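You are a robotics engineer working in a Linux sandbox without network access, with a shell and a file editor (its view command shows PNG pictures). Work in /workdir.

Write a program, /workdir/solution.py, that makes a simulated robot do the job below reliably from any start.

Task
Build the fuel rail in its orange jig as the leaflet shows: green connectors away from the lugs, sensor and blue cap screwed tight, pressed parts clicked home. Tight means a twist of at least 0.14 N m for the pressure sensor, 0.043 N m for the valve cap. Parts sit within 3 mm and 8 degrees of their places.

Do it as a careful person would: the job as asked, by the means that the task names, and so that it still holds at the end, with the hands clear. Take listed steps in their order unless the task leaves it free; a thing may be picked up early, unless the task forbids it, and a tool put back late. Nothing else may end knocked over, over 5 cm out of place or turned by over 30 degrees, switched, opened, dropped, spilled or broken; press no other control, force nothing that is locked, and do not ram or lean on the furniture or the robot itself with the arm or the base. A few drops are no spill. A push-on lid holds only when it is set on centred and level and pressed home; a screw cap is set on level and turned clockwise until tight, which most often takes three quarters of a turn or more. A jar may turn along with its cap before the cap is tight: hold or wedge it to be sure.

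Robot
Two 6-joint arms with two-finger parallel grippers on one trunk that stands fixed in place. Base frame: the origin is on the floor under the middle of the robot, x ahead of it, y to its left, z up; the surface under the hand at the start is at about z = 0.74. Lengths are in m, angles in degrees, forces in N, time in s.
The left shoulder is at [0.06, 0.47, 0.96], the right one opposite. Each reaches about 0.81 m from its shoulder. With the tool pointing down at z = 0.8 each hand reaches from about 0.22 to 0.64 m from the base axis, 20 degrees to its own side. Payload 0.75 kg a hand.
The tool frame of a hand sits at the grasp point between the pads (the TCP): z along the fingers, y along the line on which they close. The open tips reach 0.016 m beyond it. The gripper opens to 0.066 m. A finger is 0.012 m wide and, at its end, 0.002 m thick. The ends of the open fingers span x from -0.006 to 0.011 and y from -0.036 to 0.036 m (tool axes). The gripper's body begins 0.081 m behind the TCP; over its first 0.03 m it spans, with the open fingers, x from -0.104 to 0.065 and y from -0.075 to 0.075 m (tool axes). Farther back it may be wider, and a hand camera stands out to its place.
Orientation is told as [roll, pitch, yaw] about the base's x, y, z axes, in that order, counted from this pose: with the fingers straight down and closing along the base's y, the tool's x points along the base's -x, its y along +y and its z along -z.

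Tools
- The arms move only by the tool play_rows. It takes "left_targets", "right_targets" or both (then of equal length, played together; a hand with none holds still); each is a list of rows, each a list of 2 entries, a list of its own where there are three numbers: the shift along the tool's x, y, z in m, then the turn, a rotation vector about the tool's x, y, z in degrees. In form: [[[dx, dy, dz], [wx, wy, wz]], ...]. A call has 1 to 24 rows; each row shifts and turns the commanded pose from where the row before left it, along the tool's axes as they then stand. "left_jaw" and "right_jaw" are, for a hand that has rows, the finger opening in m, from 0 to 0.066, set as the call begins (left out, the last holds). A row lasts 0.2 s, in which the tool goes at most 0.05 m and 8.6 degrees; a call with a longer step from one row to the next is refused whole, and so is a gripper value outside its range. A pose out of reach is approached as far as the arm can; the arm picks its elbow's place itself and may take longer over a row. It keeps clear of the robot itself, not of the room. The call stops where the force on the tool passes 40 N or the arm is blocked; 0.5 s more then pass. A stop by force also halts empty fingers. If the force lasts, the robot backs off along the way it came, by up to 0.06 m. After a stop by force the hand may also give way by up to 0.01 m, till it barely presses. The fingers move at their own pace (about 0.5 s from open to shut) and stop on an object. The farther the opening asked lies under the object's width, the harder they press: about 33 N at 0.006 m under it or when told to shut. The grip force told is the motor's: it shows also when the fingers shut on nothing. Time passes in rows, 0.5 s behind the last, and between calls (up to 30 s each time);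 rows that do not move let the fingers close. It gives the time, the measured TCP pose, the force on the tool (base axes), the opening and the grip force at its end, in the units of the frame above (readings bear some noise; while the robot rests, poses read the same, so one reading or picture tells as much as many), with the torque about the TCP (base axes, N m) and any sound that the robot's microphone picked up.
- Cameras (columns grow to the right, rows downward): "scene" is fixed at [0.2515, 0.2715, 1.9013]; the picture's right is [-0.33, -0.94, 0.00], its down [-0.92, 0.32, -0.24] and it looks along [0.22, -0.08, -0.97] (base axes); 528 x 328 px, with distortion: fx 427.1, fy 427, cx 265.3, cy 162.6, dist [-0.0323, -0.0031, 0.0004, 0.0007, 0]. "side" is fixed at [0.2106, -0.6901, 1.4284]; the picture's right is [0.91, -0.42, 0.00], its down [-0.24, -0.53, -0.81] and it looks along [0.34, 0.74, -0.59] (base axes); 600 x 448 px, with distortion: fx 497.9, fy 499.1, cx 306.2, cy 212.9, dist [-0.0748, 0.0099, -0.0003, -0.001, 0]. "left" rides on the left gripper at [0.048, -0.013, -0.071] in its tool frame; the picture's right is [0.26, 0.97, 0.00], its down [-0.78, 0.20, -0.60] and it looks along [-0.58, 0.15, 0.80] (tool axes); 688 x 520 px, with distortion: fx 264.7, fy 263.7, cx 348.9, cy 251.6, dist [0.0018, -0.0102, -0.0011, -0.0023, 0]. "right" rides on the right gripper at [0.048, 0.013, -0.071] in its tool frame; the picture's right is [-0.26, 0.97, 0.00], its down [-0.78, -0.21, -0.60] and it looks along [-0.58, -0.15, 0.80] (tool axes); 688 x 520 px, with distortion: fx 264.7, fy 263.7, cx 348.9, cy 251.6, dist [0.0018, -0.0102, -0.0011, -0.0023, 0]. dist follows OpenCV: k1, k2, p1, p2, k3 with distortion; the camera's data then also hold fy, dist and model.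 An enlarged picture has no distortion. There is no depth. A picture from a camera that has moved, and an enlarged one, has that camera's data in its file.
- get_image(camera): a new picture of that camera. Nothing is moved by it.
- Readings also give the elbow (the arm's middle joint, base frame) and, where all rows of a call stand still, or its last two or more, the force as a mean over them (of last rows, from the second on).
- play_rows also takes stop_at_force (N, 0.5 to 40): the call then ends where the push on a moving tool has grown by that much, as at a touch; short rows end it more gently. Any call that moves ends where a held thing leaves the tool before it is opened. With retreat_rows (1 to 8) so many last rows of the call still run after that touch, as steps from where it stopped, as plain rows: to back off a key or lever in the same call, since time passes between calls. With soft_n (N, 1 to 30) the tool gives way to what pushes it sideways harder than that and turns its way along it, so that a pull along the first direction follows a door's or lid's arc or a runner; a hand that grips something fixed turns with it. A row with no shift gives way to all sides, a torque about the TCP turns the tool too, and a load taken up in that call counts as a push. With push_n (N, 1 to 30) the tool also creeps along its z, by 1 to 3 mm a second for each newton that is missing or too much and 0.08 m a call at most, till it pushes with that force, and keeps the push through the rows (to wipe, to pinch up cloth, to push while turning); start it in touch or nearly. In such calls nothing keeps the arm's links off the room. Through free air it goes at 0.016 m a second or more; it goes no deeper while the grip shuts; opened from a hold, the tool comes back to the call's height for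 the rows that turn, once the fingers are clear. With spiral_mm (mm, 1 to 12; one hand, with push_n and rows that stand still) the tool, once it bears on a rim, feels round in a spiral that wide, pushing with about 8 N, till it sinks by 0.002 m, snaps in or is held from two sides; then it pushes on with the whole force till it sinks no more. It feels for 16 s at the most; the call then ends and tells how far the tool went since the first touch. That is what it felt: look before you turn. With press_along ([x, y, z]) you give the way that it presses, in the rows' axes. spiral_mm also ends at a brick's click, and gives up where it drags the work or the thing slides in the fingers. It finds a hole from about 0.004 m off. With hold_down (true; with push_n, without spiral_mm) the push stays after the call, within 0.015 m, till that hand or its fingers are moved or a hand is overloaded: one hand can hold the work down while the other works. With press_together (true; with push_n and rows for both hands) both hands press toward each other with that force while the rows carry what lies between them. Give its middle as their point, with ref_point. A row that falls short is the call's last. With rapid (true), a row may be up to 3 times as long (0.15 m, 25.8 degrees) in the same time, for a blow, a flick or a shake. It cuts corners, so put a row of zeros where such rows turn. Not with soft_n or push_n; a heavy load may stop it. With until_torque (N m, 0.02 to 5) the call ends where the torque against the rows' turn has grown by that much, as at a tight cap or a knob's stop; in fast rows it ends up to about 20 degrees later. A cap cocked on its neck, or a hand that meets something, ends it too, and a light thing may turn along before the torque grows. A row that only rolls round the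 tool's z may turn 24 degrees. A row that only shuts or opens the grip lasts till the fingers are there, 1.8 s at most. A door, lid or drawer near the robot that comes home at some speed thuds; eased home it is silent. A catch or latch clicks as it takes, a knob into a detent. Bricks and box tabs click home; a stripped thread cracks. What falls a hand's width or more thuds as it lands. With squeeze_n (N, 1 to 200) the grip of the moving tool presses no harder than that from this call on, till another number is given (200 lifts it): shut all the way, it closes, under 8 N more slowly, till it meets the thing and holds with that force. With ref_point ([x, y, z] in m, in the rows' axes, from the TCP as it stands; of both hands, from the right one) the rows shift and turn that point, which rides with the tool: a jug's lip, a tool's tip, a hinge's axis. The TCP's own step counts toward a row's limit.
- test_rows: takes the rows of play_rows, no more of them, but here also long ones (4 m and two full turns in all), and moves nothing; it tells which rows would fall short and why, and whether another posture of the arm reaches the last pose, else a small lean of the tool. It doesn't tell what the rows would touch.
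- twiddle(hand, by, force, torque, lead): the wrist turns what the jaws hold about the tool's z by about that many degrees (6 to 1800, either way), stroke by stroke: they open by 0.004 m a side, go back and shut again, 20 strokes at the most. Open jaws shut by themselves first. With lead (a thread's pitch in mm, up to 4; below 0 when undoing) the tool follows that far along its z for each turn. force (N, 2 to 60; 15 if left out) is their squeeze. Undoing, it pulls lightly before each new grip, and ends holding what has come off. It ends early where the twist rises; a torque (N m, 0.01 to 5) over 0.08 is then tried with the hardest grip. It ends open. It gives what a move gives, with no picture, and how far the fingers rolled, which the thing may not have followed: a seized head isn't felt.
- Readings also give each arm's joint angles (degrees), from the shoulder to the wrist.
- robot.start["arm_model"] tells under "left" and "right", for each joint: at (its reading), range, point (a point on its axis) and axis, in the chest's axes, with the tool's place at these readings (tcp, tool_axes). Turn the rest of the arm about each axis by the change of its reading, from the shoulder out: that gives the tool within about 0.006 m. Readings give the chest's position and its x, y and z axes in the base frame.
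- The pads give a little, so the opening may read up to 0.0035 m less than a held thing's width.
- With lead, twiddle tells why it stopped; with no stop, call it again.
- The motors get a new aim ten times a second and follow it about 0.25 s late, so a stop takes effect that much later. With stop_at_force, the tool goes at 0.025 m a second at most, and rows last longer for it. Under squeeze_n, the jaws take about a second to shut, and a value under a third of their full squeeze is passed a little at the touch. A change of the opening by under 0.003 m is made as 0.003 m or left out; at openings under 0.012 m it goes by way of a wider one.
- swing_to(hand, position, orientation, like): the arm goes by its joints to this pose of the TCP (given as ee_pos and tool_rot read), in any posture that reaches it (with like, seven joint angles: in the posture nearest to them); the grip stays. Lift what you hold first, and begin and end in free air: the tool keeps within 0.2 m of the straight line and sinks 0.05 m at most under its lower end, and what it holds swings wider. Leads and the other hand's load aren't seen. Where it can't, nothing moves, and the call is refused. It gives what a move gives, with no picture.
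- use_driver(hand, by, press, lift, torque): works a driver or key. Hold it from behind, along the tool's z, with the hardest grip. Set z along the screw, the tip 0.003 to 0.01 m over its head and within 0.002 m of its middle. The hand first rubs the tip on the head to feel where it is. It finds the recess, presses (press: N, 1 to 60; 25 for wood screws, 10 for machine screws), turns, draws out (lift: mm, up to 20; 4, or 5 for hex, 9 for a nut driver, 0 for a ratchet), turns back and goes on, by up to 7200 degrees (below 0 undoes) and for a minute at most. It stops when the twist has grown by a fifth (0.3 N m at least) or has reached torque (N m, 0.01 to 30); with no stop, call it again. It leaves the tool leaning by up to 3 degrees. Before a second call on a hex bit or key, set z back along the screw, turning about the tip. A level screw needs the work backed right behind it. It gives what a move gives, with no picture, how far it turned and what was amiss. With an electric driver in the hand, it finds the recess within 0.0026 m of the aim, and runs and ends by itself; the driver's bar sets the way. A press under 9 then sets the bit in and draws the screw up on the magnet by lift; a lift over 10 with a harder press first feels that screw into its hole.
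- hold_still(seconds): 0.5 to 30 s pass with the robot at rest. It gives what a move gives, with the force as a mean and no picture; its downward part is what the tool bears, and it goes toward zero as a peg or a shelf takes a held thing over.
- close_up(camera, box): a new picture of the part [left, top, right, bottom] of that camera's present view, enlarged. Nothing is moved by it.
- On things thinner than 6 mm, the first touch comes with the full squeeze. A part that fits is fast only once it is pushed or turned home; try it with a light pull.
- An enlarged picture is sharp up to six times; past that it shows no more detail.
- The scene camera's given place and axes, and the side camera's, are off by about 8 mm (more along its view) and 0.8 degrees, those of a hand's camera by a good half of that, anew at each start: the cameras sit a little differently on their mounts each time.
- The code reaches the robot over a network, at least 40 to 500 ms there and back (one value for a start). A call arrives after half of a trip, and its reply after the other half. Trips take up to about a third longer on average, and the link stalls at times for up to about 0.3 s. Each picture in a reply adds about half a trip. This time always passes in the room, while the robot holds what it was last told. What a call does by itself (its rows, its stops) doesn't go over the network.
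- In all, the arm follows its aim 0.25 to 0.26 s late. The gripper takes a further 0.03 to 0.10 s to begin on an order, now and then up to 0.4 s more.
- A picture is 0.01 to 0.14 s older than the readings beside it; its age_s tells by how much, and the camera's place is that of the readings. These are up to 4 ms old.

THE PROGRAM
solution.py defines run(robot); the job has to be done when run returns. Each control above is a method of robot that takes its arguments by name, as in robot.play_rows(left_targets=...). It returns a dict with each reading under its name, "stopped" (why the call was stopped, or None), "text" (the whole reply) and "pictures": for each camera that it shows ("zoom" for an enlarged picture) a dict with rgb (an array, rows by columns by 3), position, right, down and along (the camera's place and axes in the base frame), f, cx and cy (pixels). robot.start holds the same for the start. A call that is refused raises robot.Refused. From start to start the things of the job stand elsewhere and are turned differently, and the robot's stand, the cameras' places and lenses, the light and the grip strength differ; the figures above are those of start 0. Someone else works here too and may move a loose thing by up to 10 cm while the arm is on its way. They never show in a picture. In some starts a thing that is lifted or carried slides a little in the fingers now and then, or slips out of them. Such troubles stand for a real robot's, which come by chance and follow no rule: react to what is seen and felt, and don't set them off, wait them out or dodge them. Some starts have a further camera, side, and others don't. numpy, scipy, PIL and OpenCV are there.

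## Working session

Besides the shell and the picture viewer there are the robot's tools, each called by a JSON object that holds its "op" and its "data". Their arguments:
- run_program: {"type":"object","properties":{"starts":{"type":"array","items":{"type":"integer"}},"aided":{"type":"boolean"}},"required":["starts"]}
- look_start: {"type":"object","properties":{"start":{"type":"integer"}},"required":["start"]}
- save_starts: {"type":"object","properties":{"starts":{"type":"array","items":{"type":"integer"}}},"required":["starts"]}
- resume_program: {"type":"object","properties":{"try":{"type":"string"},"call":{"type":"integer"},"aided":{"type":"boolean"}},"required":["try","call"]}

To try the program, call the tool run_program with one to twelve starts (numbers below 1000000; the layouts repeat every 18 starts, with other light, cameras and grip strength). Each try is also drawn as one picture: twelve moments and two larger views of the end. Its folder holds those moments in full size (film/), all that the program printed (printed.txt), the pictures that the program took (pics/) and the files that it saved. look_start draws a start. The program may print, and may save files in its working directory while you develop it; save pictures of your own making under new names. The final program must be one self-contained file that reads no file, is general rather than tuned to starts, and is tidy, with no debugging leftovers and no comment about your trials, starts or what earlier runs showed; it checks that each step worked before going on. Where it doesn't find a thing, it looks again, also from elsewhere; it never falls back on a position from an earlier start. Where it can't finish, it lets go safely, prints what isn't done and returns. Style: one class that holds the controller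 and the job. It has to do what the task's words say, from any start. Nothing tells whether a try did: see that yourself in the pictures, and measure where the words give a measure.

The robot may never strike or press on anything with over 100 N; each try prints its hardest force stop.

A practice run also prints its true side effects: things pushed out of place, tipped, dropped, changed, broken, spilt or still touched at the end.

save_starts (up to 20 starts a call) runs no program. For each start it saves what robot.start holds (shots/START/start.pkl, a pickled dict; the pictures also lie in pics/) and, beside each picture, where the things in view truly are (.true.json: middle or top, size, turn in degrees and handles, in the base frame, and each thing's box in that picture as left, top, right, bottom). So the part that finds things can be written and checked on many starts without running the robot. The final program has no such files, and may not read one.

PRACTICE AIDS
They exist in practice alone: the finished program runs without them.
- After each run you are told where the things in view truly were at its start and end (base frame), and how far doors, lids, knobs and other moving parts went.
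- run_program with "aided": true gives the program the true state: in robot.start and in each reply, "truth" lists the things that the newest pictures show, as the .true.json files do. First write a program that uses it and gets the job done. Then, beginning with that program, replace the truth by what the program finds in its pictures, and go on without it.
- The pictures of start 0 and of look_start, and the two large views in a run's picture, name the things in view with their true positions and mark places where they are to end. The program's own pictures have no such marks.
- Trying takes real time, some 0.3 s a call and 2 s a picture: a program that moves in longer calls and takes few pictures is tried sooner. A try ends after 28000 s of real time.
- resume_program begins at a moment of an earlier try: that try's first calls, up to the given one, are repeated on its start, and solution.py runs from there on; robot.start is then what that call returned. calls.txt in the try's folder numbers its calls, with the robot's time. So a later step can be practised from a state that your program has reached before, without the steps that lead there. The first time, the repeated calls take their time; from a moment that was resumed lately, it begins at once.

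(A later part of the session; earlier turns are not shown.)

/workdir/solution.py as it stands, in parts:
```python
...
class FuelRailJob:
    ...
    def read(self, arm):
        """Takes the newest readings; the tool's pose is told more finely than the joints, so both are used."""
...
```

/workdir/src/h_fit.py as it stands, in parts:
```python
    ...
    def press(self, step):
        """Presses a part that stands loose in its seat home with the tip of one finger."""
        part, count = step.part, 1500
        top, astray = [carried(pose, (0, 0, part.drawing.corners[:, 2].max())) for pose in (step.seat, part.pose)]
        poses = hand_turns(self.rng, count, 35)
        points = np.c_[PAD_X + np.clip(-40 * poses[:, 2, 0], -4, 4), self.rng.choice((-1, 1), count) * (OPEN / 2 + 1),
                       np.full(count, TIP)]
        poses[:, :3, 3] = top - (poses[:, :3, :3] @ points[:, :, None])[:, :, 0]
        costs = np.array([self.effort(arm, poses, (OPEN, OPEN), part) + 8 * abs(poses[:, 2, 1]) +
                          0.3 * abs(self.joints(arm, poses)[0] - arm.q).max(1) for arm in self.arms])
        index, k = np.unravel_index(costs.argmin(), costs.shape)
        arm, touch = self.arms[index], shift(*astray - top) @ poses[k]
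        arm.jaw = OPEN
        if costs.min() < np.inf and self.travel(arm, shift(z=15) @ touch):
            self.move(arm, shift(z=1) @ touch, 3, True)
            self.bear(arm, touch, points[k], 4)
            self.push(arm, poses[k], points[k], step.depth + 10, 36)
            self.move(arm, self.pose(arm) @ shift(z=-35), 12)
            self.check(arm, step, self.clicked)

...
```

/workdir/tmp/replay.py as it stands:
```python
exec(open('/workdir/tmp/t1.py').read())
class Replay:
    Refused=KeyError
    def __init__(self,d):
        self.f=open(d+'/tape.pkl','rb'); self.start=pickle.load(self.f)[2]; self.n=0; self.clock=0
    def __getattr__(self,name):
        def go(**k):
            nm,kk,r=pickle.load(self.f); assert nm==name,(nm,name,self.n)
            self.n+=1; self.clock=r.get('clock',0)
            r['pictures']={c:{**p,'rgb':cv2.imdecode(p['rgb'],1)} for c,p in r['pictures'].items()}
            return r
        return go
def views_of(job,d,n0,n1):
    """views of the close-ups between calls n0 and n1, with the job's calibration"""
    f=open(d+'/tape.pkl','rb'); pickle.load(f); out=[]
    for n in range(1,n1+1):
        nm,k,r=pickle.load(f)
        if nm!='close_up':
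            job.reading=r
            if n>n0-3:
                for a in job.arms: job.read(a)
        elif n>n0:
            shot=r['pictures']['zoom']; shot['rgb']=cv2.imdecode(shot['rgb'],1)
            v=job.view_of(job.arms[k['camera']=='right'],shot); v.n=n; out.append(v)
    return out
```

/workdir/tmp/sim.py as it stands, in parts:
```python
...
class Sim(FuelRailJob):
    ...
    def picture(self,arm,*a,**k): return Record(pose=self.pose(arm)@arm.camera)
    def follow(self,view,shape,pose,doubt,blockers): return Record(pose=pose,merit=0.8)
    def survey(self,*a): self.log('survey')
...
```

```bash
cd /workdir && cat src/e_setup.py dev/common.py dev/harness.py dev/full.py build.py tmp/bench.py tmp/t1.py
```

```text
    # ------------------------------------------------------------ getting ready

    def find_jig(self, arm):
        """Looks along the bench for the jig, and makes its frame that of the work."""
        for x, y, yaw in ((450, 0, 0), (450, 150, 0), (400, -100, 30), (520, 100, -30), (350, 300, 0)):
            turned_hand = self.base @ turn('z', yaw * DEG) @ turn('y', -8 * DEG) @ frame(FINGERS_DOWN, 0)
            spot = carried(self.base, (x, -y * arm.side, TABLE_HEIGHT))
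            pose = self.facing(arm, spot, 330, turned_hand)
            self.travel(arm, pose)
            view = self.picture(arm)
            guess = jig_guess(view)
            if guess.score < 0.2:
                continue
            before, self.base = self.base, inverse(guess.pose) @ self.base
            if not self.fixed:
                if self.sight_jig(view, scatter((12, 12, 10), (3, 3, 2.5))):
                    self.fixed = [(FIXTURE, np.eye(4))]
                    return True
            else:
                view.pose = inverse(guess.pose) @ view.pose
                found = self.sight_jig(view, scatter((12, 12, 10), (3, 3, 2.5)))
                if found:
                    self.base = before
                    self.calibrate(arm, 4)
                    return True
            self.base = before
        return False

    def study_jig(self, arm, count):
        """Looks at the jig from the poses that teach most about the arm's errors."""
        for _ in range(2 * count):
            if len(arm.sightings) >= count:
                break
            spots = np.c_[self.rng.uniform(-230, 230, 300), np.zeros((300, 2))]
            poses = self.facing(arm, spots, 230, hand_turns(self.rng, 300, 45))
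            q, reached = self.joints(arm, poses)
            reached &= (self.headroom(poses, self.riders(arm), 40) > 60) & (abs(q[:, 3]) < 100 * DEG)
            gains = []
            for option in q[reached][:50]:
                slopes = self.camera_slopes(arm, option)[1]
                gain = np.linalg.slogdet(slopes @ arm.doubt @ slopes.T + POSE_NOISE)[1]
                gains.append(gain - 0.5 * abs(option - arm.q).max())
            self.travel(arm, poses[reached][np.argmax(gains)])
            self.sight_jig(self.picture(arm))

    def get_ready(self):
        self.lenses = {name: Record(focal=shot['f'], centre=np.array([shot['cx'], shot['cy']]))
                       for name, shot in self.reading['pictures'].items()}
        for arm in self.arms:
            self.anchor(arm)
        for arm in self.arms:
            self.travel(arm, self.base @ frame(FINGERS_DOWN, (330, -330 * arm.side, TABLE_HEIGHT + 230)))
            self.find_camera(arm)
            self.grip(arm, OPEN)
            if not self.find_jig(arm):
                return False
            behind = carried(self.base, block(inverse(self.base)[0, 3] + 170, 1300, -900, 900, 0, 1))
            fill(self.barred, behind[:, :2] - MAP_CORNER, 255)
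            self.maps = {}
            self.study_jig(arm, 8)
        return True


import resource, fcntl, select, ctypes


def r1(v):
    return np.round(v, 1)


class X(Dev):
    shots = 0
    trail = []
    stop_after = None

    def follow(self, view, shape, pose, doubt, blockers):
        fit = super().follow(view, shape, pose, doubt, blockers)
        pose = np.reshape(pose, (-1, 4, 4))[0]
        d = difference(pose, fit.pose)
        self.shots += 1
        name = 'f%04d_%d.jpg' % (self.robot.n, self.shots)
        overlay(view, [(shape, fit.pose)], name)
        kind = next((k for k, s in DRAWINGS.items() if s is shape), 'jig')
        self.say('  follow', kind, name, 'merit %.2f' % fit.merit, r1(carried(fit.pose, shape.middle) - carried(pose, shape.middle)), r1(pose[:3, :3] @ d[3:] / DEG))
        return fit

    def sight_jig(self, view, doubt=None):
        return FuelRailJob.sight_jig(self, view, doubt)

    def survey(self, around=None, reach=2000.0):
        self.say('survey', around, reach)
        lock = None
        while lock is None and around is None:
            for k in range(3):
                f = open('/tmp/survey%d.lock' % k, 'w')
                try:
                    fcntl.flock(f, fcntl.LOCK_EX | fcntl.LOCK_NB)
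                    lock = f
                    break
                except OSError:
                    f.close()
            else:
                select.select([], [], [], 2)
        super().survey(around, reach)
        ctypes.CDLL('libc.so.6').malloc_trim(0)
        if lock:
            lock.close()
        if around is None and not self.steps[0].done:
            self.checkpoint('survey')

    def scan(self, around=None, reach=2000.0):
        views = super().scan(around, reach)
        self.say('views', len(views))
        return views

    def take(self, part, fitting):
        self.say('take', part.kind, r1(part.pose[:3, 3]), 'tilt %.0f' % (slant(part.pose) / DEG))
        return super().take(part, fitting)

    def close_on(self, arm, part, grasp, pose):
        r = super().close_on(arm, part, grasp, pose)
        g = grasps_of(part.kind)
        self.say('  close_on', arm.name, 'w %.1f end %d lean %.0f' % (g.widths[grasp], g.ends[grasp], g.leans[grasp] / DEG), 'open %.1f' % arm.opening, 'FAILED' if r is None else r1((r - g.poses[grasp])[[0, 2], 3]), 'q', (arm.q / DEG).round())
        return r

    def put_down(self, arm, fitting):
        part = arm.held
        r = super().put_down(arm, fitting)
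        self.say('put down', r, None if part.pose is None else r1(part.pose[:3, 3]))
        return r

    def hand_over(self, giver, meeting):
        self.say('meeting cost %.1f fitting %.1f' % (meeting.cost, meeting.fitting))
        super().hand_over(giver, meeting)
        self.say('handed', [a.held is not None for a in self.arms], [round(a.opening, 1) for a in self.arms])

    def set_aside(self, part):
        self.say('SET ASIDE', part.kind)
        super().set_aside(part)

    def shove(self, part):
        self.say('SHOVE', part.kind, r1(part.pose[:3, 3]), 'room %.1f' % self.room_at(part))
        super().shove(part)
        self.say('shoved', None if part.pose is None else (r1(part.pose[:3, 3]), 'room %.1f' % self.room_at(part)))

    def relieve(self, arm):
        super().relieve(arm)
        self.say('  relieved', (arm.q / DEG).round(1), 'load %.2f' % shoulder_load(arm.q, 4.0))

    def look_for(self, part):
        self.say('LOST', part.kind)
        super().look_for(part)

    def bear(self, arm, goal, point, force):
        if not self.trail:
            self.trail.append('at %s' % r1(self.miss(arm, goal, point)))
        super().bear(arm, goal, point, force)
        self.trail.append('%d:%.1f' % (force, self.miss(arm, goal, point)[2]))

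    def push(self, arm, goal, point, depth, most):
        self.trail = []
        h = super().push(arm, goal, point, depth, most)
        self.say('  push', arm.name, ' '.join(self.trail), 'CLICK' if self.clicked else 'no click', r1(self.miss(arm, goal, point)), 'open %.1f' % arm.opening, 'q', (arm.q / DEG).round())
        return h

    def plan_cant(self, step):
        s = super().plan_cant(step)
        if s is not None:
            self.say('  cant', r1(s[:3, 2]), r1(slant(s) / DEG))
        return s

    def tucked(self, arm, shoulder):
        p = super().tucked(arm, shoulder)
        q = None if p is None else self.joints(arm, p)[0]
        self.say('  tuck from', (arm.q / DEG).round(1), 'load %.2f' % shoulder_load(arm.q, 4.0), 'to', None if p is None else ((q / DEG).round(), 'load %.2f roll %.0f' % (shoulder_load(q, 4.0), slant(p @ arm.held.in_hand) / DEG), r1(p[:3, 3])))
        return p

    def stroke(self, arm, pose, start, end, push=0.0):
        t = super().stroke(arm, pose, start, end, push)
        self.trail.append('%.2f' % t)
        self.last_stroke = r1((self.pose(arm) @ arm.held.in_hand - pose)[:3, 3])
        return t

    def screw(self, arm, step, seat, height):
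        self.trail = []
        self.say('  range', r1(np.array(self.spin_range(arm, seat)) / DEG))
        ok = super().screw(arm, step, seat, height)
        self.say('  screw', ok, ' '.join(self.trail), self.last_stroke)
        return ok

    def inspect(self, arm, step):
        o = super().inspect(arm, step)
        self.say('  inspect', None if o is None else (r1(o[:3]), r1(o[3:] / DEG)))
        return o

    def perform(self, step):
        if step.done:
            return True
        self.say('STEP', step.kind, step.seat[:2, 3])
        ok = super().perform(step)
        self.checkpoint('%s %s' % (step.kind, 'DONE' if ok else 'FAILED'))
        return ok and step.kind != self.stop_after

    def drive(self, arm, path, exact=False):
        q0 = arm.q.copy()
        ok = super().drive(arm, path, exact)
        with open('drives.pkl', 'ab') as f:
            pickle.dump((arm.side, arm.held.weight if arm.held else 0, ok, exact, q0, np.array(path[-3:]), arm.bias.copy(), arm.q.copy(), self.robot.n), f)
        return ok


def resumed(robot, path, stop_after=None):
    job = X.restore(robot, path)
    job.stop_after = stop_after
    job.get_ready = lambda: True
    for arm in job.arms:
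        job.read(arm)
    return job


# ---------------------------------------------------------------- development harness
import pickle, time, os, traceback, sys
np.set_printoptions(precision=2, suppress=True, linewidth=200)
cv2.setNumThreads(1)
LOG = open('log.txt', 'a')


def note(*a):
    print(*a, file=LOG, flush=True)


class Tap:
    def __init__(self, robot):
        self.inner, self.start, self.Refused, self.n = robot, robot.start, robot.Refused, 0
        self.file = open('tape.pkl', 'wb')
        self.truth = robot.start.get('truth')
        self.clock = 0
        pickle.dump(('start', {}, robot.start), self.file)

    def __getattr__(self, name):
        def go(**k):
            r = getattr(self.inner, name)(**k)
            self.n += 1
            self.clock = r.get('clock', self.clock)
            self.truth = r.get('truth', self.truth)
            slim = dict(r)
            slim['pictures'] = {c: {**p, 'rgb': cv2.imencode('.png', p['rgb'], [cv2.IMWRITE_PNG_COMPRESSION, 1])[1]} for c, p in (r.get('pictures') or {}).items()}
            pickle.dump((name, k, slim), self.file)
            self.file.flush()
            odd = [l for l in r['text'].split('\n') if not l.startswith(('left', 'right', 'chest', 'clock', 'stops so far'))]
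            if name != 'close_up' and odd:
                note('   #%d %s:' % (self.n, name), ' | '.join(odd)[:400])
            return r
        return go


def overlay(view, things, name, gain=1.0):
    t = view.tones
    l = t[..., 0] + np.log(136)
    b = l - 2 * t[..., 2] / 3
    g = l + t[..., 2] / 3 - t[..., 1] / 2
    im = np.clip((np.exp(np.dstack([b, g, g + t[..., 1]])) - 8) * gain, 0, 255).astype(np.uint8).copy()
    cv2.drawContours(im, cv2.findContours(view.masked.copy(), cv2.RETR_LIST, cv2.CHAIN_APPROX_NONE)[0], -1, (255, 0, 255), 1)
    for shape, pose in things:
        rows = edges(view, shape, pose)
        if len(rows):
            px, across, _ = trace(view, rows, pose)
            for p, a in zip(px, across[:, ::-1] * [1.5, -1.5]):
                cv2.line(im, tuple(((p - a) * 16).astype(int)), tuple(((p + a) * 16).astype(int)), (255, 255, 0), 1, cv2.LINE_AA, 4)
    if name:
        cv2.imwrite(name, im)
    return im


class Dev(FuelRailJob):
    def __init__(self, robot):
        super().__init__(robot if type(robot).__name__ != 'Robot' else Tap(robot))

    def say(self, *a):
        note('#%d t=%.0f cpu=%.0f' % (self.robot.n, self.robot.clock, time.process_time()), *a)

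    def checkpoint(self, tag=''):
        state = {k: v for k, v in self.__dict__.items() if k not in ('robot', 'maps', 'barred', 'reading', 'stop_after') and not callable(v)}
        state['barred'] = cv2.imencode('.png', self.barred)[1]
        pickle.dump(state, open('state%04d.pkl' % self.robot.n, 'wb'))
        self.say('checkpoint', tag)

    @classmethod
    def restore(cls, robot, path):
        self = cls.__new__(cls)
        self.__dict__.update(pickle.load(open(path, 'rb')))
        self.robot, self.maps, self.reading = robot if type(robot).__name__ != 'Robot' else Tap(robot), {}, robot.start
        self.robot.n = int(path[-8:-4])
        self.barred = cv2.imdecode(self.barred, 0)
        for part in self.parts:
            part.drawing = DRAWINGS[part.kind]
            part.weight = WEIGHTS.get(part.kind, 0.2)
        self.fixed = [(FIXTURE, np.eye(4))]
        for arm in self.arms:
            arm.pinned = False
        old, self.steps, self.clicked = getattr(self, 'steps', []), leaflet(), False
        fitted = [p for p in self.parts if getattr(p, 'fitted', False)]
        for s, o in zip(self.steps, old):
            s.done, s.part = o.done, getattr(o, "part", None)
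            if s.done and s.part is None:
                s.part = next(p for p in fitted if p.kind == s.kind and not any(t.part is p for t in self.steps))
        return self

    def find_camera(self, arm):
        s = super().find_camera(arm)
        d = difference(arm.told_camera, arm.camera)
        self.say('camera', arm.name, '%.2f' % s, arm.camera[:3, 3] - arm.told_camera[:3, 3], d[3:] / DEG)
        return s

    def sight_jig(self, view, doubt=None):
        before = self.pose(view.arm, view.q) @ view.arm.camera
        ok = super().sight_jig(view, doubt)
        d = difference(before @ inverse(view.arm.camera), view.pose @ inverse(view.arm.camera))
        self.say('jig', view.arm.name, ok, d[:3], d[3:] / DEG)
        return ok


def run(robot):
    try:
        trial(robot)
    except Exception:
        note(traceback.format_exc())
        print('EXCEPTION', traceback.format_exc()[-300:])


def legacy(robot, S):
    """A job restored from the old survey checkpoints."""
    import glob
    job = Dev.restore(robot, sorted(glob.glob('/workdir/runs/013_start%d/state*.pkl' % S))[-1])
    views, _ = pickle.load(open('/workdir/runs/013_start%d/survey.pkl' % S, 'rb'))
    for v in views:
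        v.tones = v.tones.astype(np.float32)
    job.map_clutter(views)
    job.parts = [Record(kind=k, drawing=DRAWINGS[k], pose=p, last=None, weight=WEIGHTS.get(k, 0.2), fitted=False)
                 for k, p in pickle.load(open('/workdir/tmp/parts%d.pkl' % S, 'rb'))]
    return job


def trial(robot):
    X(robot).run()
import glob,sys
text=''.join(open(f).read() for f in sorted(glob.glob('/workdir/src/*.py')))
open('/workdir/dev/job.py','w').write(text)
if len(sys.argv)>1:
    extra=''.join(open(f).read() for f in sys.argv[1:] if f!='-')
    open('/workdir/solution.py','w').write(text+extra)
__name__='x'
exec(open('/workdir/tmp/replay.py').read())
import glob,re
def survey_state(S,k=-1):
    d=glob.glob('/workdir/runs/03[678]_start%d'%S)[0]
    L=open(d+'/log.txt').read().split('\n')
    first=[int(l.split()[0][1:]) for l in L if 'STEP' in l]
    n=[int(l.split()[0][1:]) for l in L if 'checkpoint survey' in l]
    n0=[int(l.split()[0][1:]) for l in L if 'survey None' in l]
    n=[k for k in n if not first or k<=first[0]]
    return d,n0[:len(n)],n
def load(S,k=0):
    d,n0,n=survey_state(S)
    job=offline(d+'/state%04d.pkl'%n[k]); ref=offline(d+'/state%04d.pkl'%n[-1])
    views=views_of(job,d,n0[k],n[k])
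    for p in job.parts: p.pose=None
    for a in job.arms: a.sightings=a.sightings[:8]
    for v in views: job.sight_jig(v)
    return job,ref,views
if sys.argv[1:] and sys.argv[1].isdigit():
  for S in map(int,sys.argv[1:]):
    job,ref,views=load(S)
    t=time.process_time(); merits={}
    rec=job.recognise
    def recognise(kind,*a):
        f=rec(kind,*a); merits.setdefault(kind,[]).append(round(float(f.merit),2)); return f
    job.recognise=recognise
    job.find_parts(views)
    odd=[(p.kind,r1(p.pose[:3,3])) for p in job.parts if p.pose is not None and not any(q.kind==p.kind and q.pose is not None and np.linalg.norm((p.pose-q.pose)[:3,3])<4 for q in ref.parts)]
    print(S,'%.0fs'%(time.process_time()-t),'missing',[p.kind for p in job.parts if p.pose is None],'odd',odd,{k:v for k,v in merits.items() if min(v)<0.6},flush=True)
import sys; sys.path.insert(0,'/workdir/dev')
import os; os.chdir('/tmp')
src=open('/workdir/dev/job.py').read()+open('/workdir/dev/harness.py').read()+open('/workdir/dev/common.py').read()
exec(src)
class R: 
    n=0; clock=0; Refused=Exception
def offline(path, tape=None):
    r=R(); f=open(os.path.dirname(path)+'/tape.pkl','rb'); r.start=pickle.load(f)[2]
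    job=X.restore(r,path); return job
```

```bash
cd /workdir && python3 build.py && sed -i 's/job.find_parts(views)/job.find_parts(views,LIKELY)/' tmp/bench.py && timeout 500 python3 tmp/sim.py -v 9 2>&1 | head -40
```

```text
    STEP rail [0. 0.]
    ASIDE injector [-56.3 -57.3  15.9]
The robot refused a move: list indices must be integers or slices, not tuple
Not done: rail, inlet cap, damper, valve cap, sensor, bush, bush, injector, injector, injector, injector, ring, ring, ring, ring, nozzle cap, nozzle cap, nozzle cap, nozzle cap.
9 FAIL at rail [0. 0.] 5s grips 0 rail 0 asides 1 [] 
```

```bash
cd /workdir && cat src/a_base.py src/b_shapes.py
```

```text
"""Builds the fuel rail in its jig.

The hand cameras do all the seeing: drawings of the parts are fitted to the edges in their pictures.
The jig serves as the gauge that both arms are calibrated against, and as the frame of the work:
x runs along the rail to the inlet, y towards the lugs, z up from the table.
Lengths are in mm, angles in radians unless named as degrees; a pose is a 4 x 4 matrix.
"""
from contextlib import contextmanager, suppress
from functools import cache
from itertools import product
from types import SimpleNamespace as Record

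import cv2
import numpy as np
from scipy.spatial import ConvexHull
from scipy.spatial.transform import Rotation

DEG = np.pi / 180


# ---------------------------------------------------------------- poses

def unit(v):
    return v / np.maximum(np.linalg.norm(v, axis=-1, keepdims=True), 1e-12)


def shift(x=0.0, y=0.0, z=0.0):
    """A pure translation, or a stack of them."""
    offset = np.stack(np.broadcast_arrays(x, y, z), -1)
    pose = np.broadcast_to(np.eye(4), offset.shape[:-1] + (4, 4)).copy()
    pose[..., :3, 3] = offset
    return pose


def turn(axis, angle):
    """A rotation about axis 'x', 'y' or 'z', or a stack of them."""
    i, j = {'x': (1, 2), 'y': (2, 0), 'z': (0, 1)}[axis]
    pose = np.broadcast_to(np.eye(4), np.shape(angle) + (4, 4)).copy()
    pose[..., i, i] = pose[..., j, j] = np.cos(angle)
    pose[..., j, i] = np.sin(angle)
    pose[..., i, j] = -pose[..., j, i]
    return pose


def frame(rotation, position):
    pose = np.eye(4)
    pose[:3, :3], pose[:3, 3] = rotation, position
    return pose


def inverse(pose):
    return np.linalg.inv(pose)


def nudge(step):
    """The pose that a shift and a rotation vector (six numbers) stand for."""
    return frame(Rotation.from_rotvec(step[3:]).as_matrix(), step[:3])


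def difference(a, b):
    """The shift and rotation vector that lead from pose a to pose b, in the axes of a."""
    step = inverse(a) @ b
    return np.r_[step[:3, 3], Rotation.from_matrix(step[:3, :3]).as_rotvec()]


def carried(pose, points):
    return np.asarray(points) @ pose[:3, :3].T + pose[:3, 3]


def adjoint(pose):
    """Takes a small motion given in the frame `pose` to the frame that `pose` is given in."""
    rotation = pose[:3, :3]
    return np.block([[rotation, np.cross(pose[:3, 3], rotation.T).T], [np.zeros((3, 3)), rotation]])


def scatter(lengths, degrees):
    """The covariance of a pose with these standard deviations along and about its axes."""
    return np.diag(np.r_[np.broadcast_to(lengths, 3), np.broadcast_to(degrees, 3) * DEG] ** 2)


def slant(pose):
    """The angle between the z axis of a pose and the vertical."""
    return np.arccos(np.clip(pose[..., 2, 2], -1, 1))


def apart(a, b, length, degrees):
    """Whether two poses of a part differ by more than so much, in place or in the direction of its axis."""
    return np.linalg.norm(a[:3, 3] - b[:3, 3]) > length or a[:3, 2] @ b[:3, 2] < np.cos(degrees * DEG)


def hand_turns(rng, count, lean):
    """Random orientations of a hand that points down, leaning by so many degrees at most."""
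    tilt, heading, yaw = rng.uniform((0, -np.pi, -np.pi), (lean * DEG, np.pi, np.pi), (count, 3)).T
    return turn('z', heading) @ turn('x', tilt) @ turn('z', yaw) @ frame(FINGERS_DOWN, 0)


FINGERS_DOWN = np.diag([-1.0, 1.0, -1.0])
SPINS = turn('z', np.arange(24) * 15 * DEG)


# ---------------------------------------------------------------- the arm

SIDES = {'left': -1.0, 'right': 1.0}
TABLE_HEIGHT = 740.0
UPPER_ARM, FOREARM, HAND = np.array([60.0, 0.0, 300.0]), 300.0, 199.7
CRANK = np.arctan2(UPPER_ARM[0], UPPER_ARM[2])
LEAST_BEND = 21 * DEG
JOINT_LIMITS = np.array([[-150, -60, 30, -150, 12, -168], [150, 70, 150, 150, 122, 168]]) * DEG
JOINT_STIFFNESS = np.array([150, 260, 380, 58, 130, 10]) * 1000.0
SHOULDER_LIFTS = 8.9


def links(side, q):
    """The frames of the six joints and of the tool, seen from the shoulder."""
    q = np.moveaxis(q, -1, 0)
    waist = turn('z', side * q[0])
    shoulder = waist @ turn('y', q[1])
    elbow = shoulder @ shift(*UPPER_ARM) @ turn('y', q[2])
    forearm = elbow @ shift(z=FOREARM) @ turn('z', side * q[3])
    wrist = forearm @ turn('y', q[4])
    flange = wrist @ turn('z', side * q[5])
    return np.array([waist, shoulder, elbow, forearm, wrist, flange, flange @ shift(z=HAND)])


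def joint_axes(side, frames):
    return frames[np.arange(6), :3, [2, 1, 1, 2, 1, 2]] * np.array([side, 1, 1, side, 1, side])[:, None]


def jacobian(side, frames, point):
    """How a point that rides with the tool moves and turns with each joint."""
    axes = joint_axes(side, frames)
    return np.vstack([np.cross(axes, point - frames[:6, :3, 3]).T, axes.T])


def weight_torques(side, q):
    """The torque, in N m, that the arm's own weight puts on each joint."""
    frames = links(side, q)
    axes, torques = joint_axes(side, frames), np.zeros(6)
    for link, mass, centre in ((1, 0.8, (42, 0, 210)), (2, 0.7, (0, 0, 150)), (5, 0.6, (-15, 0, 80))):
        levers = carried(frames[link], centre) - frames[:link + 1, :3, 3]
        torques[:link + 1] += (axes[:link + 1] * np.cross(levers, [0, 0, -0.00981 * mass])).sum(1)
    return torques


def shoulder_load(q, weight):
    """The torque, in N m, on the shoulder from the arm's own weight and from one in the hand."""
    _, shoulder, elbow, forearm, wrist, _ = np.moveaxis(q, -1, 0)
    dip = shoulder + elbow
    hand = np.cos(wrist) * np.sin(dip) + np.sin(wrist) * np.cos(forearm) * np.cos(dip)
    return ((5.58 + 0.306 * weight) * np.sin(shoulder + CRANK) + (2.8 + 0.3 * weight) * np.sin(dip) +
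            (0.47 + 0.21 * weight) * hand)


def joints_for(side, poses):
    """Joint angles for tool poses seen from the shoulder, and whether the arm is long enough."""
    wrist = poses[..., :3, 3] - HAND * poses[..., :3, 2]
    radius, upper = np.hypot(wrist[..., 0], wrist[..., 1]), np.linalg.norm(UPPER_ARM)
    cosine = (radius ** 2 + wrist[..., 2] ** 2 - upper ** 2 - FOREARM ** 2) / (2 * upper * FOREARM)
    bend = np.arccos(np.clip(cosine, -1, np.cos(LEAST_BEND)))
    rise = np.arctan2(radius, wrist[..., 2]) - np.arctan2(FOREARM * np.sin(bend), upper + FOREARM * np.cos(bend))
    heading = np.arctan2(wrist[..., 1], wrist[..., 0])
    rest = turn('y', -rise - bend) @ turn('z', -heading) @ poses
    q = [side * heading, rise - CRANK, bend + CRANK, side * np.arctan2(rest[..., 1, 2], rest[..., 0, 2]),
         slant(rest), side * np.arctan2(rest[..., 2, 1], -rest[..., 2, 0])]
    return np.stack(q, -1), cosine <= np.cos(LEAST_BEND)


def strain(q):
    """How near to its limits an arm is; with the elbow stretched, friction also reads as a large force."""
    _, _, elbow, forearm, wrist, roll = np.moveaxis(q / DEG, -1, 0)
    return (np.maximum(56 - elbow, 0) / 12) ** 2 + (np.maximum(38 - elbow, 0) / 2) ** 2 + (forearm / 100) ** 2 + \
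        (roll / 160) ** 6 + (np.maximum(abs(wrist - 68) - 38, 0) / 17) ** 2


# ---------------------------------------------------------------- drawings

METAL, PALE, BLACK, ORANGE, RED, AMBER, YELLOW, BRASS, GREEN, BLUE = range(10)
BACKDROP = -1


def solid(corners, paint, step=3.0, foot=False):
    """A convex piece. Each crease sample holds: point, tangent, and for both faces normal, way in and paint."""
    corners = np.array(corners, float)
    hull = ConvexHull(corners)
    normals, middles = hull.equations[:, :3], corners[hull.simplices].mean(1)
    creases = []
    for a, neighbours in enumerate(hull.neighbors):
        for k, b in enumerate(neighbours):
            start, end = corners[np.delete(hull.simplices[a], k)]
            on_floor = max(start[2], end[2]) < corners[:, 2].min() + 1e-6
            if b < a or normals[a] @ normals[b] > 0.999 or (on_floor and not foot):
                continue
            count, tangent = round(np.linalg.norm(end - start) / step), unit(end - start)
            ways = [unit(way - tangent * (way @ tangent)) for way in middles[[a, b]] - start]
            creases += [np.r_[start + (i + 0.5) / count * (end - start), tangent, normals[a], normals[b],
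                              ways[0], ways[1], paint, paint] for i in range(count)]
    planes = np.unique(hull.equations.round(6), axis=0)
    return Record(creases=creases, bands=[], cones=[], planes=[planes], hulls=[corners])


def turned(profile, x=0.0, y=0.0, step=2.0, opaque=True):
    """A round piece from its profile of (radius, height[, paint from here on]), drawn up the outside."""
    knots = np.array([knot[:2] for knot in profile], float)
    paints = []
    for knot in profile:
        paints.append(knot[2] if len(knot) > 2 else paints[-1])
    ways = unit(np.diff(knots, axis=0))
    creases, bands, cones, hulls = [], [], [], []
    for k in range(1, len(knots) - 1):
        (radius, z), before, after = knots[k], ways[k - 1], ways[k]
        count = max(10, int(2 * np.pi * radius / step))
        for angle in (np.arange(count) + 0.37 * k) * 2 * np.pi / count:
            c, s = np.cos(angle), np.sin(angle)
            flat = np.array([(before[1], -before[0]), (after[1], -after[0]), -before, after])
            creases.append(np.r_[x + radius * c, y + radius * s, z, -s, c, 0,
                                 (flat[:, [0, 0, 1]] * [c, s, 1]).ravel(), paints[k - 1], paints[k]])
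    around = np.arange(12) * np.pi / 6
    for low, high, way, paint in zip(knots, knots[1:], ways, paints):
        count = int(np.linalg.norm(high - low) / step * 1.5 + 0.3) if way[1] > 0.3 else 0
        bands += [np.r_[x, y, low + (i + 0.5) / count * (high - low), way, paint] for i in range(count)]
        cones.append(np.r_[x, y, low, high - low])
        if way[1] > 0.3:
            rims = [np.c_[x + r * np.cos(around), y + r * np.sin(around), np.full(12, z)]
                    for r, z in np.linspace(low, high, 2 + int(abs(high - low)[0] / 1.5))]
            hulls += [np.vstack(pair) for pair in zip(rims, rims[1:])]
    return Record(creases=creases, bands=bands, cones=cones * opaque, planes=[], hulls=hulls * opaque)


def bulk(corners):
    """A piece that is only in the way; its edges aren't looked for."""
    return Record(creases=[], bands=[], cones=[], planes=[], hulls=[np.array(corners, float)])


def block(x0, x1, y0, y1, z0, z1, chamfer=0.0):
    corners = []
    for x, dx in ((x0, chamfer), (x1, -chamfer)):
        for y, dy in ((y0, chamfer), (y1, -chamfer)):
            corners += [(u, v, z) for u, v in ((x + dx, y), (x, y + dy)) for z in (z0, z1 - chamfer)]
            corners.append((x + dx, y + dy, z1))
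    return np.unique(corners, axis=0)


def plate(x, y, half_x, half_y, radius, z0, z1):
    return [(x + sx * (half_x - radius + radius * np.cos(a)), y + sy * (half_y - radius + radius * np.sin(a)), z)
            for sx in (1, -1) for sy in (1, -1) for a in np.arange(4) * np.pi / 6 for z in (z0, z1)]


def hexagon(x, y, flats, z0, z1, phase=0.0):
    return [(x + flats / 3 ** 0.5 * np.cos(a), y + flats / 3 ** 0.5 * np.sin(a), z)
            for a in np.arange(6) * np.pi / 3 + phase for z in (z0, z1)]


def drawing(*pieces):
    """Pieces joined to one drawing."""
    def stack(name, width):
        return np.array([row for piece in pieces for row in getattr(piece, name)]).reshape(-1, width)

    planes = [group for piece in pieces for group in piece.planes]
    hulls = [hull for piece in pieces for hull in piece.hulls]
    corners = np.vstack(hulls)
    middle = (corners.min(0) + corners.max(0)) / 2
    return Record(creases=stack('creases', 20), bands=stack('bands', 7), cones=stack('cones', 6),
                  planes=np.vstack(planes + [np.zeros((0, 4))]), firsts=np.cumsum([0] + list(map(len, planes)))[:-1],
                  hulls=hulls, corners=corners, skin=np.vstack([corners, stack('creases', 20)[::4, :3]]), middle=middle,
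                  radius=np.linalg.norm(corners - middle, axis=1).max())


def distance_from(hulls, points):
    """About how far points lie outside a set of convex hulls."""
    return np.min([(points @ planes[:, :3].T + planes[:, 3]).max(-1)
                   for planes in (np.unique(ConvexHull(hull).equations.round(4), axis=0) for hull in hulls)], axis=0)


def hidden(shape, points, eye):
    """Which points the drawing hides from the eye."""
    sight, covered = eye - points, np.zeros(len(points), bool)
    if len(shape.planes):
        slope = sight @ shape.planes[:, :3].T
        entering = slope < -1e-9
        crossing = -(points @ shape.planes[:, :3].T + shape.planes[:, 3]) / np.where(abs(slope) < 1e-9, 1e-9, slope)
        enter = np.maximum.reduceat(np.where(entering, crossing, 0), shape.firsts, 1)
        leave = np.minimum.reduceat(np.where(entering, 1, crossing), shape.firsts, 1)
        covered |= (np.maximum(enter, 0) < np.minimum(leave, 1)).any(1)
    if len(shape.cones):
        x, y, r, z, dr, dz = shape.cones.T
        climb = np.where(abs(sight[:, 2:]) < 1e-4, 1e-4, sight[:, 2:])
        t0, dt = (z - points[:, 2:]) / climb, dz / climb
        ax, ay = points[:, :1] + t0 * sight[:, :1] - x, points[:, 1:2] + t0 * sight[:, 1:2] - y
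        bx, by = dt * sight[:, :1], dt * sight[:, 1:2]
        a, b = bx * bx + by * by - dr * dr + 1e-12, ax * bx + ay * by - r * dr
        square = b * b - a * (ax * ax + ay * ay - r * r)
        for sign in (1, -1):
            s = (sign * np.sqrt(np.maximum(square, 0)) - b) / a
            covered |= ((square > 0) & (s >= 0) & (s <= 1) & (t0 + s * dt > 0) & (t0 + s * dt < 1)).any(1)
    return covered


def outline(shape, eye):
    """The edges facing the eye, as rows of point, tangent, way across, outward way, paint before and after."""
    c = shape.creases
    sight = unit(eye - c[:, :3])
    first, second = (c[:, 6:9] * sight).sum(1) > 0.02, (c[:, 9:12] * sight).sum(1) > 0.02
    across = c[:, 15:18] * second[:, None] - c[:, 12:15] * first[:, None]
    across[second & ~first] *= -1
    rows = [np.c_[c[:, :6], across, unit(c[:, 6:9] + c[:, 9:12]), np.where(first, c[:, 18], c[:, 19]),
                  np.where(first & second, c[:, 19], BACKDROP)][first | second]]
    x, y, r, z, dr, dz, paint = shape.bands.T
    grazing = (r - dr / dz * (z - eye[2])) / np.maximum(np.hypot(eye[0] - x, eye[1] - y), 1e-6)
    for sign in (1, -1):
        angle = np.arctan2(eye[1] - y, eye[0] - x) + sign * np.arccos(np.clip(grazing, -1, 1))
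        cos, sin = np.cos(angle), np.sin(angle)
        normal = np.c_[dz * cos, dz * sin, -dr]
        rows.append(np.c_[x + r * cos, y + r * sin, z, dr * cos, dr * sin, dz, normal, normal,
                          paint, np.full(len(x), BACKDROP)][abs(grazing) < 0.97])
    return np.vstack(rows)


# ---------------------------------------------------------------- the things of the job

RAIL_SEAT = shift(z=26.0)
HOLDER_X, HOLDER_Y, HOLDER_TOP = 290.0, 65.0, 20.0
HOLDER_HOLES = [(side * HOLDER_X, HOLDER_Y + (k - 1.5) * 58, radius)
                for side, radii in ((-1, [7.1] * 4), (1, [6.6, 6.2, 5.5, 5.5])) for k, radius in enumerate(radii)]
CUPS, LUG_HOLE = (-139.5, -46.5, 46.5, 139.5), 26.0
ORANGE_BLOCKS = [(-18, 18, -22, 22)] + [box for s in (1, -1) for box in (
    (93 * s - 14, 93 * s + 14, -12, 41), (165 * s - 18, 165 * s + 18, -22, 22))]


def fixture_drawing():
    """The jig and the two strips of holes beside it."""
    pieces = [solid(plate(0, 9, 215, 49, 6, 0, 8), PALE, 8)]
    pieces += [solid(block(*box, 8, 26, 2.7), ORANGE, 5, foot=True) for box in ORANGE_BLOCKS]
    for s in (1, -1):
        cheek = ((12.5, 26), (22, 26), (22, 39), (15.5, 39), (12.5, 34.2))
        pieces += [solid([(165 * s + x, side * y, z) for x in (-12, 12) for y, z in cheek], ORANGE, 4)
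                   for side in (1, -1)]
        stop = ((190.5, 8), (200, 8), (200, 39), (193.5, 39), (190.5, 34.2))
        pieces.append(solid([(s * x, y, z) for y in (-14, 14) for x, z in stop], ORANGE, 4, foot=True))
        pieces.append(solid(plate(s * HOLDER_X, HOLDER_Y, 26, 122, 7, 0, 6), PALE, 9))
        pieces.append(solid(plate(s * HOLDER_X, HOLDER_Y, 15, 102.6, 1.5, 6, HOLDER_TOP), PALE, 9))
        pieces += [bulk(hexagon(206.5 * s, 9 + y, 10, 8, 13)) for y in (-40, 40)]
        pieces += [bulk(hexagon(s * HOLDER_X + x, HOLDER_Y + y, 10, 6, 11)) for x in (-17, 17) for y in (-112, 112)]
    pieces += [turned([(r + 1, HOLDER_TOP, PALE), (r, HOLDER_TOP), (r - 0.1, HOLDER_TOP - 1)], x, y, opaque=False)
               for x, y, r in HOLDER_HOLES]
    return drawing(*pieces)


def rail_drawing():
    def boss(x, radius, top, mouth, bore):
        return turned([(radius + 1, 18, METAL), (radius, 18), (radius, top - 0.6), (radius - 0.6, top),
                       (mouth, top), (bore, top - mouth + bore), (bore, 18)], x, step=2.5)

    pieces = [solid(block(-190, 190, -12, 12, 0, 18, 2.8), METAL, 5)]
    pieces += [boss(x, 10.1, 32, 8.5, 6.9) for x in CUPS] + [boss(0, 11, 28, 7.4, 6.1), boss(93, 9.4, 28, 7.2, 5.8)]
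    for x in (-93, 93):
        pieces.append(solid(plate(x, 22, 12, 17, 3, 0, 10), METAL))
        pieces.append(turned([(7.2, 10, METAL), (6.2, 10), (5.2, 9), (5.2, 8)], x, LUG_HOLE, opaque=False))
    pieces.append(turned([(4, 18, METAL), (4, 41.2), (5.2, 42.4), (4, 43.6), (4, 56.5), (3, 58), (0, 58)], 179))
    pieces.append(solid(hexagon(-93, 0, 13, 18, 27, 30 * DEG), BRASS, foot=True))
    pieces.append(turned([(3.9, 27, BRASS), (3.9, 35.2), (3.1, 36), (0, 36)], -93))
    return drawing(*pieces)


def injector_drawing():
    """O-ring end at the origin, connector towards -y."""
    half = block(-8, 8, -6.05, 6.05, 0, 11.05, 1.85)
    connector = carried(shift(z=34.3) @ turn('x', 114.3 * DEG) @ shift(z=16.5), np.vstack([half, -half]))
    body = [(0, 0, METAL), (5.2, 0), (6.6, 1.8), (6.6, 3.6, BLUE), (6.6, 5.6, METAL), (6.6, 11, BLACK), (8.35, 11),
            (8.35, 45), (7.8, 45, METAL), (7.8, 55), (4.7, 55), (4.7, 77.1), (3.5, 78.3), (0, 78.3)]
    return drawing(turned(body), solid(connector, GREEN, 2, foot=True))


def sensor_drawing():
    top = [(8.5, 20.2, BRASS), (8.5, 21.6), (10.85, 21.6), (10.85, 25.7), (9.05, 27.5), (8.3, 27.5, BLACK), (8.3, 44),
           (7.3, 45), (0, 45)]
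    return drawing(turned([(0, 0, BRASS), (4.55, 0), (5.55, 1.9), (5.55, 9.8)]), turned(top),
                   solid(hexagon(0, 0, 24, 10.7, 19.3) + hexagon(0, 0, 22.2, 9.8, 20.2), BRASS, 2, foot=True))


def cap_drawing(radius, height, bore, paint):
    return drawing(turned([(bore, 3, paint), (bore, 0.4), (radius, 0.4), (radius, height - 1), (radius - 1, height),
                           (0, height)], step=1.5))


FIXTURE = fixture_drawing()
DRAWINGS = {
    'rail': rail_drawing(),
    'injector': injector_drawing(),
    'sensor': sensor_drawing(),
    'ring': drawing(turned([(5.2, 1.5, AMBER), (5.2, 0.5), (10.5, 0.5), (10.5, 9.5), (10, 10), (6.2, 10), (5.2, 9),
                            (5.2, 1.5)], step=1.5)),
    'nozzle cap': cap_drawing(7.4, 18, 5.2, YELLOW),
    'inlet cap': cap_drawing(7.45, 18, 5.0, RED),
    'valve cap': cap_drawing(7.15, 16, 4.6, BLUE),
    'bush': drawing(turned([(0, 0, BLACK), (3.9, 0), (4.9, 1.2), (4.9, 8), (8.9, 8), (8.9, 21.4), (8.2, 22.1),
                            (5.05, 22.1, METAL), (3.1, 22.1, BLACK), (0, 22.1)], step=1.5)),
    'damper': drawing(turned([(0, 0, METAL), (4.9, 0), (5.5, 1), (5.5, 14), (16, 14), (16, 27), (12, 32), (0, 32)])),
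}

# What gives a part away: a paint, where on the part it is, its least area, and the (tilt, spin) degrees it rests in.
ANY_WAY = ((0, 0), (90, 0), (180, 0))
MARKS = {
    'rail': (BRASS, (-93, 0, 27), 30, ((0, 0),)),
    'injector': (GREEN, (0, -17, 26), 60, ((80, 0), (94, 0), (80, 180), (94, 180), (88, -40), (88, -140))),
    'sensor': (BRASS, (0, 0, 15), 120, ((88, 0), (100, 0), (88, 30), (100, 30), (55, 0), (0, 0), (180, 0))),
    'ring': (AMBER, (0, 0, 6), 90, ((0, 0), (90, 0))),
    'nozzle cap': (YELLOW, (0, 0, 9), 80, ANY_WAY),
    'inlet cap': (RED, (0, 0, 9), 80, ANY_WAY),
    'valve cap': (BLUE, (0, 0, 8), 70, ANY_WAY),
    'bush': (BLACK, (0, 0, 13), 110, ANY_WAY),
    'damper': (METAL, (0, 0, 19), 150, (*ANY_WAY, (51, 0), (129, 0))),
}

# Sections of a finger in the tool frame: z, x from, x to, inner face beyond half the opening, thickness.
FINGER = np.array([(15.8, -1.5, 8.5, 0.1, 1.6), (-24.6, -15.7, 16.4, 3.9, 15.6), (-45, -27, 28, 5, 23),
                   (-66, -31, 31, 5, 23)])
TIP, PAD_X = FINGER[0, 0], 3.5
HAND_BLOCKS = [(-42, 42, -75, 75, -125, -72), (-104, -30, -26, 26, -135, -81), (30, 66, -28, 28, -95, -62),
               (-36, 36, -36, 36, -235, -120)]


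def finger_corners(side, opening, sections=FINGER):
    return np.array([(x, side * (opening / 2 + inner + depth), z) for z, x0, x1, inner, thickness in sections
                     for x in (x0, x1) for depth in (0, thickness)])


def fingertip_drawing(opening):
    """The front part of both fingers, with the window in their inner faces."""
    pieces = []
    for side in (1, -1):
        pieces.append(solid(finger_corners(side, opening, FINGER[:2]), BLACK, 1.0))
        apex = np.array([3.0, side * (opening / 2 + 2.1), -5.7])
        window = []
        for x in (6.8, -6.1):
            way = np.array([x, side * (opening / 2 + 3.85), -24.6]) - apex
            window += [np.r_[apex + t * way, unit(way), 0, -side, 0, 0, -side, 0, -1, 0, 0, 1, 0, 0, BLACK, BLACK]
                       for t in np.linspace(0.05, 0.95, 18)]
        pieces.append(Record(creases=window, bands=[], cones=[], planes=[], hulls=[]))
    return drawing(*pieces)


def skin(x0, x1, y0, y1, z0, z1, step):
    """Points on the faces of a box."""
    grid = np.stack(np.meshgrid(*[np.linspace(a, b, int(np.ceil((b - a) / step)) + 1)
                                  for a, b in ((x0, x1), (y0, y1), (z0, z1))]), -1).reshape(-1, 3)
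    return grid[((grid == (x0, y0, z0)) | (grid == (x1, y1, z1))).any(1)]


def finger_skin():
    """Points on the finger at +y of a shut hand."""
    layers = []
    for z in np.r_[np.arange(TIP, -10, -2.5), np.arange(-12, -67, -6)]:
        x0, x1, inner, thickness = [np.interp(-z, -FINGER[:, 0], column) for column in FINGER.T[1:]]
        layers.append(skin(x0, x1, inner, inner + thickness, z, z, 4 if z > -10 else 8))
    return np.vstack(layers)


FINGER_SKIN = finger_skin()
HAND_SKIN = np.vstack([skin(*box, 16) for box in HAND_BLOCKS])


def fingers(opening):
    return np.vstack([(FINGER_SKIN + [0, opening / 2, 0]) * [1, side, 1] for side in (1, -1)])


def hand_hulls(opening):
    return [block(*box) for box in HAND_BLOCKS] + [finger_corners(side, opening, FINGER[k:k + 2])
                                                   for side in (1, -1) for k in range(len(FINGER) - 1)]


# Where a part may be gripped: the height on its axis, its width there, the end that is held, and the drawback.
TOP, FOOT = 0, 1
HOLDS = {
    'rail': ((26, 22, TOP, 0),),
    'injector': ((50.5, 15.6, TOP, 0), (12.5, 16.7, FOOT, 0), (61, 9.4, TOP, 3)),
    'sensor': ((35, 16.6, TOP, 0), (15, 27.7, FOOT, 0), (2, 11.1, FOOT, 0.5)),
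    'ring': ((6.3, 21, TOP, 0),),
    'nozzle cap': ((10, 14.8, TOP, 0), (16, 14.8, TOP, 1), (2, 14.8, FOOT, 1)),
    'inlet cap': ((10, 14.9, TOP, 0), (16, 14.9, TOP, 1), (2, 14.9, FOOT, 1)),
    'valve cap': ((9, 14.3, TOP, 0), (14.5, 14.3, TOP, 1), (1.5, 14.3, FOOT, 1)),
    'bush': ((16.5, 17.8, TOP, 0), (20.3, 17.8, TOP, 1), (-0.3, 9.8, FOOT, 0), (5.5, 9.8, FOOT, 0)),
    'damper': ((21, 32, TOP, 0), (3, 11, FOOT, 0)),
}
# How deep in the hand the held spot lies, how much wider than the part the fingers come down, and the drawback.
BITES = ((11.3, 9, 0), (13.8, 5.5, 1))


@cache
def grasps_of(kind):
    """Every way to hold a part that keeps the fingers off the rest of it; the poses are the part's in the tool frame."""
    shape, rows = DRAWINGS[kind], []
    near = [hull for hull in shape.hulls if abs(hull[:, 0]).min() < 40 or np.ptp(hull[:, 0]) > 80]
    leans = np.arange(-50, 51, 5) if kind == 'rail' else np.r_[-170:181:10, -135, -125, -55, -45, -35, 35, 45, 55, 125, 135]
    for (height, width, end, drawback), (depth, gap, shallow) in product(HOLDS[kind], BITES):
        points = np.vstack([fingers(width + 2), fingers(width + gap)])
        points = points[points[:, 2] > -30]
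        for lean in leans * DEG:
            poses = shift(PAD_X, 0, depth) @ turn('y', lean) @ turn('x', np.pi) @ SPINS @ shift(z=-height)
            tried = poses if kind in ('rail', 'injector') else poses[:1]
            free = distance_from(near, (points - tried[:, None, :3, 3]) @ tried[:, :3, :3]).min(1) > 0.2
            rows += [(pose, (width, width + gap), width, width + gap, end, lean, drawback + shallow)
                     for pose in poses[np.broadcast_to(free, len(poses))]]
    names = ('poses', 'spans', 'widths', 'openings', 'ends', 'leans', 'drawbacks')
    return Record(**dict(zip(names, map(np.array, zip(*rows)))))
```

```bash
cd /workdir && sed -i 's/def follow(self,view,shape,pose,doubt,blockers): return Record(pose=pose,merit=0.8)/def follow(self,view,shape,pose,doubt,blockers): return Record(pose=np.reshape(pose,(-1,4,4))[0],merit=0.8)/' tmp/sim.py && (timeout 500 python3 tmp/sim.py 9 2>&1 | tail -5 & timeout 500 python3 tmp/sim.py 5 2>&1 | tail -5; wait) && sed -i 's/step.depth + 10, 36)/step.depth + 10, 33)/' src/h_fit.py && python3 build.py dev/harness.py dev/common.py dev/full.py && python3 -c "import ast;ast.parse(open('solution.py').read())"
```

```text
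9 OK 90s grips 35 rail 1 asides 2 ['shove bush', "hand hits move -21 ['close injector left [  11.8 -167.3  143. ] w 15.6 end 0 lean 0']"] 
5 OK 107s grips 34 rail 1 asides 1 ['shove ring', "hand hits travel -17 ['put True [ 113.  -233.8    8.6]']", "travel hits -17 ['put True [ 113.  -233.8    8.6]'] row 27/28 at [ 117.6 -361.8  183.3] rider [-104.   13. -135.]", "hand hits close_on -27 ['close injector right [ 113.  -233.8    8.6] w 16.7 end 1 lean -100']"] 
```

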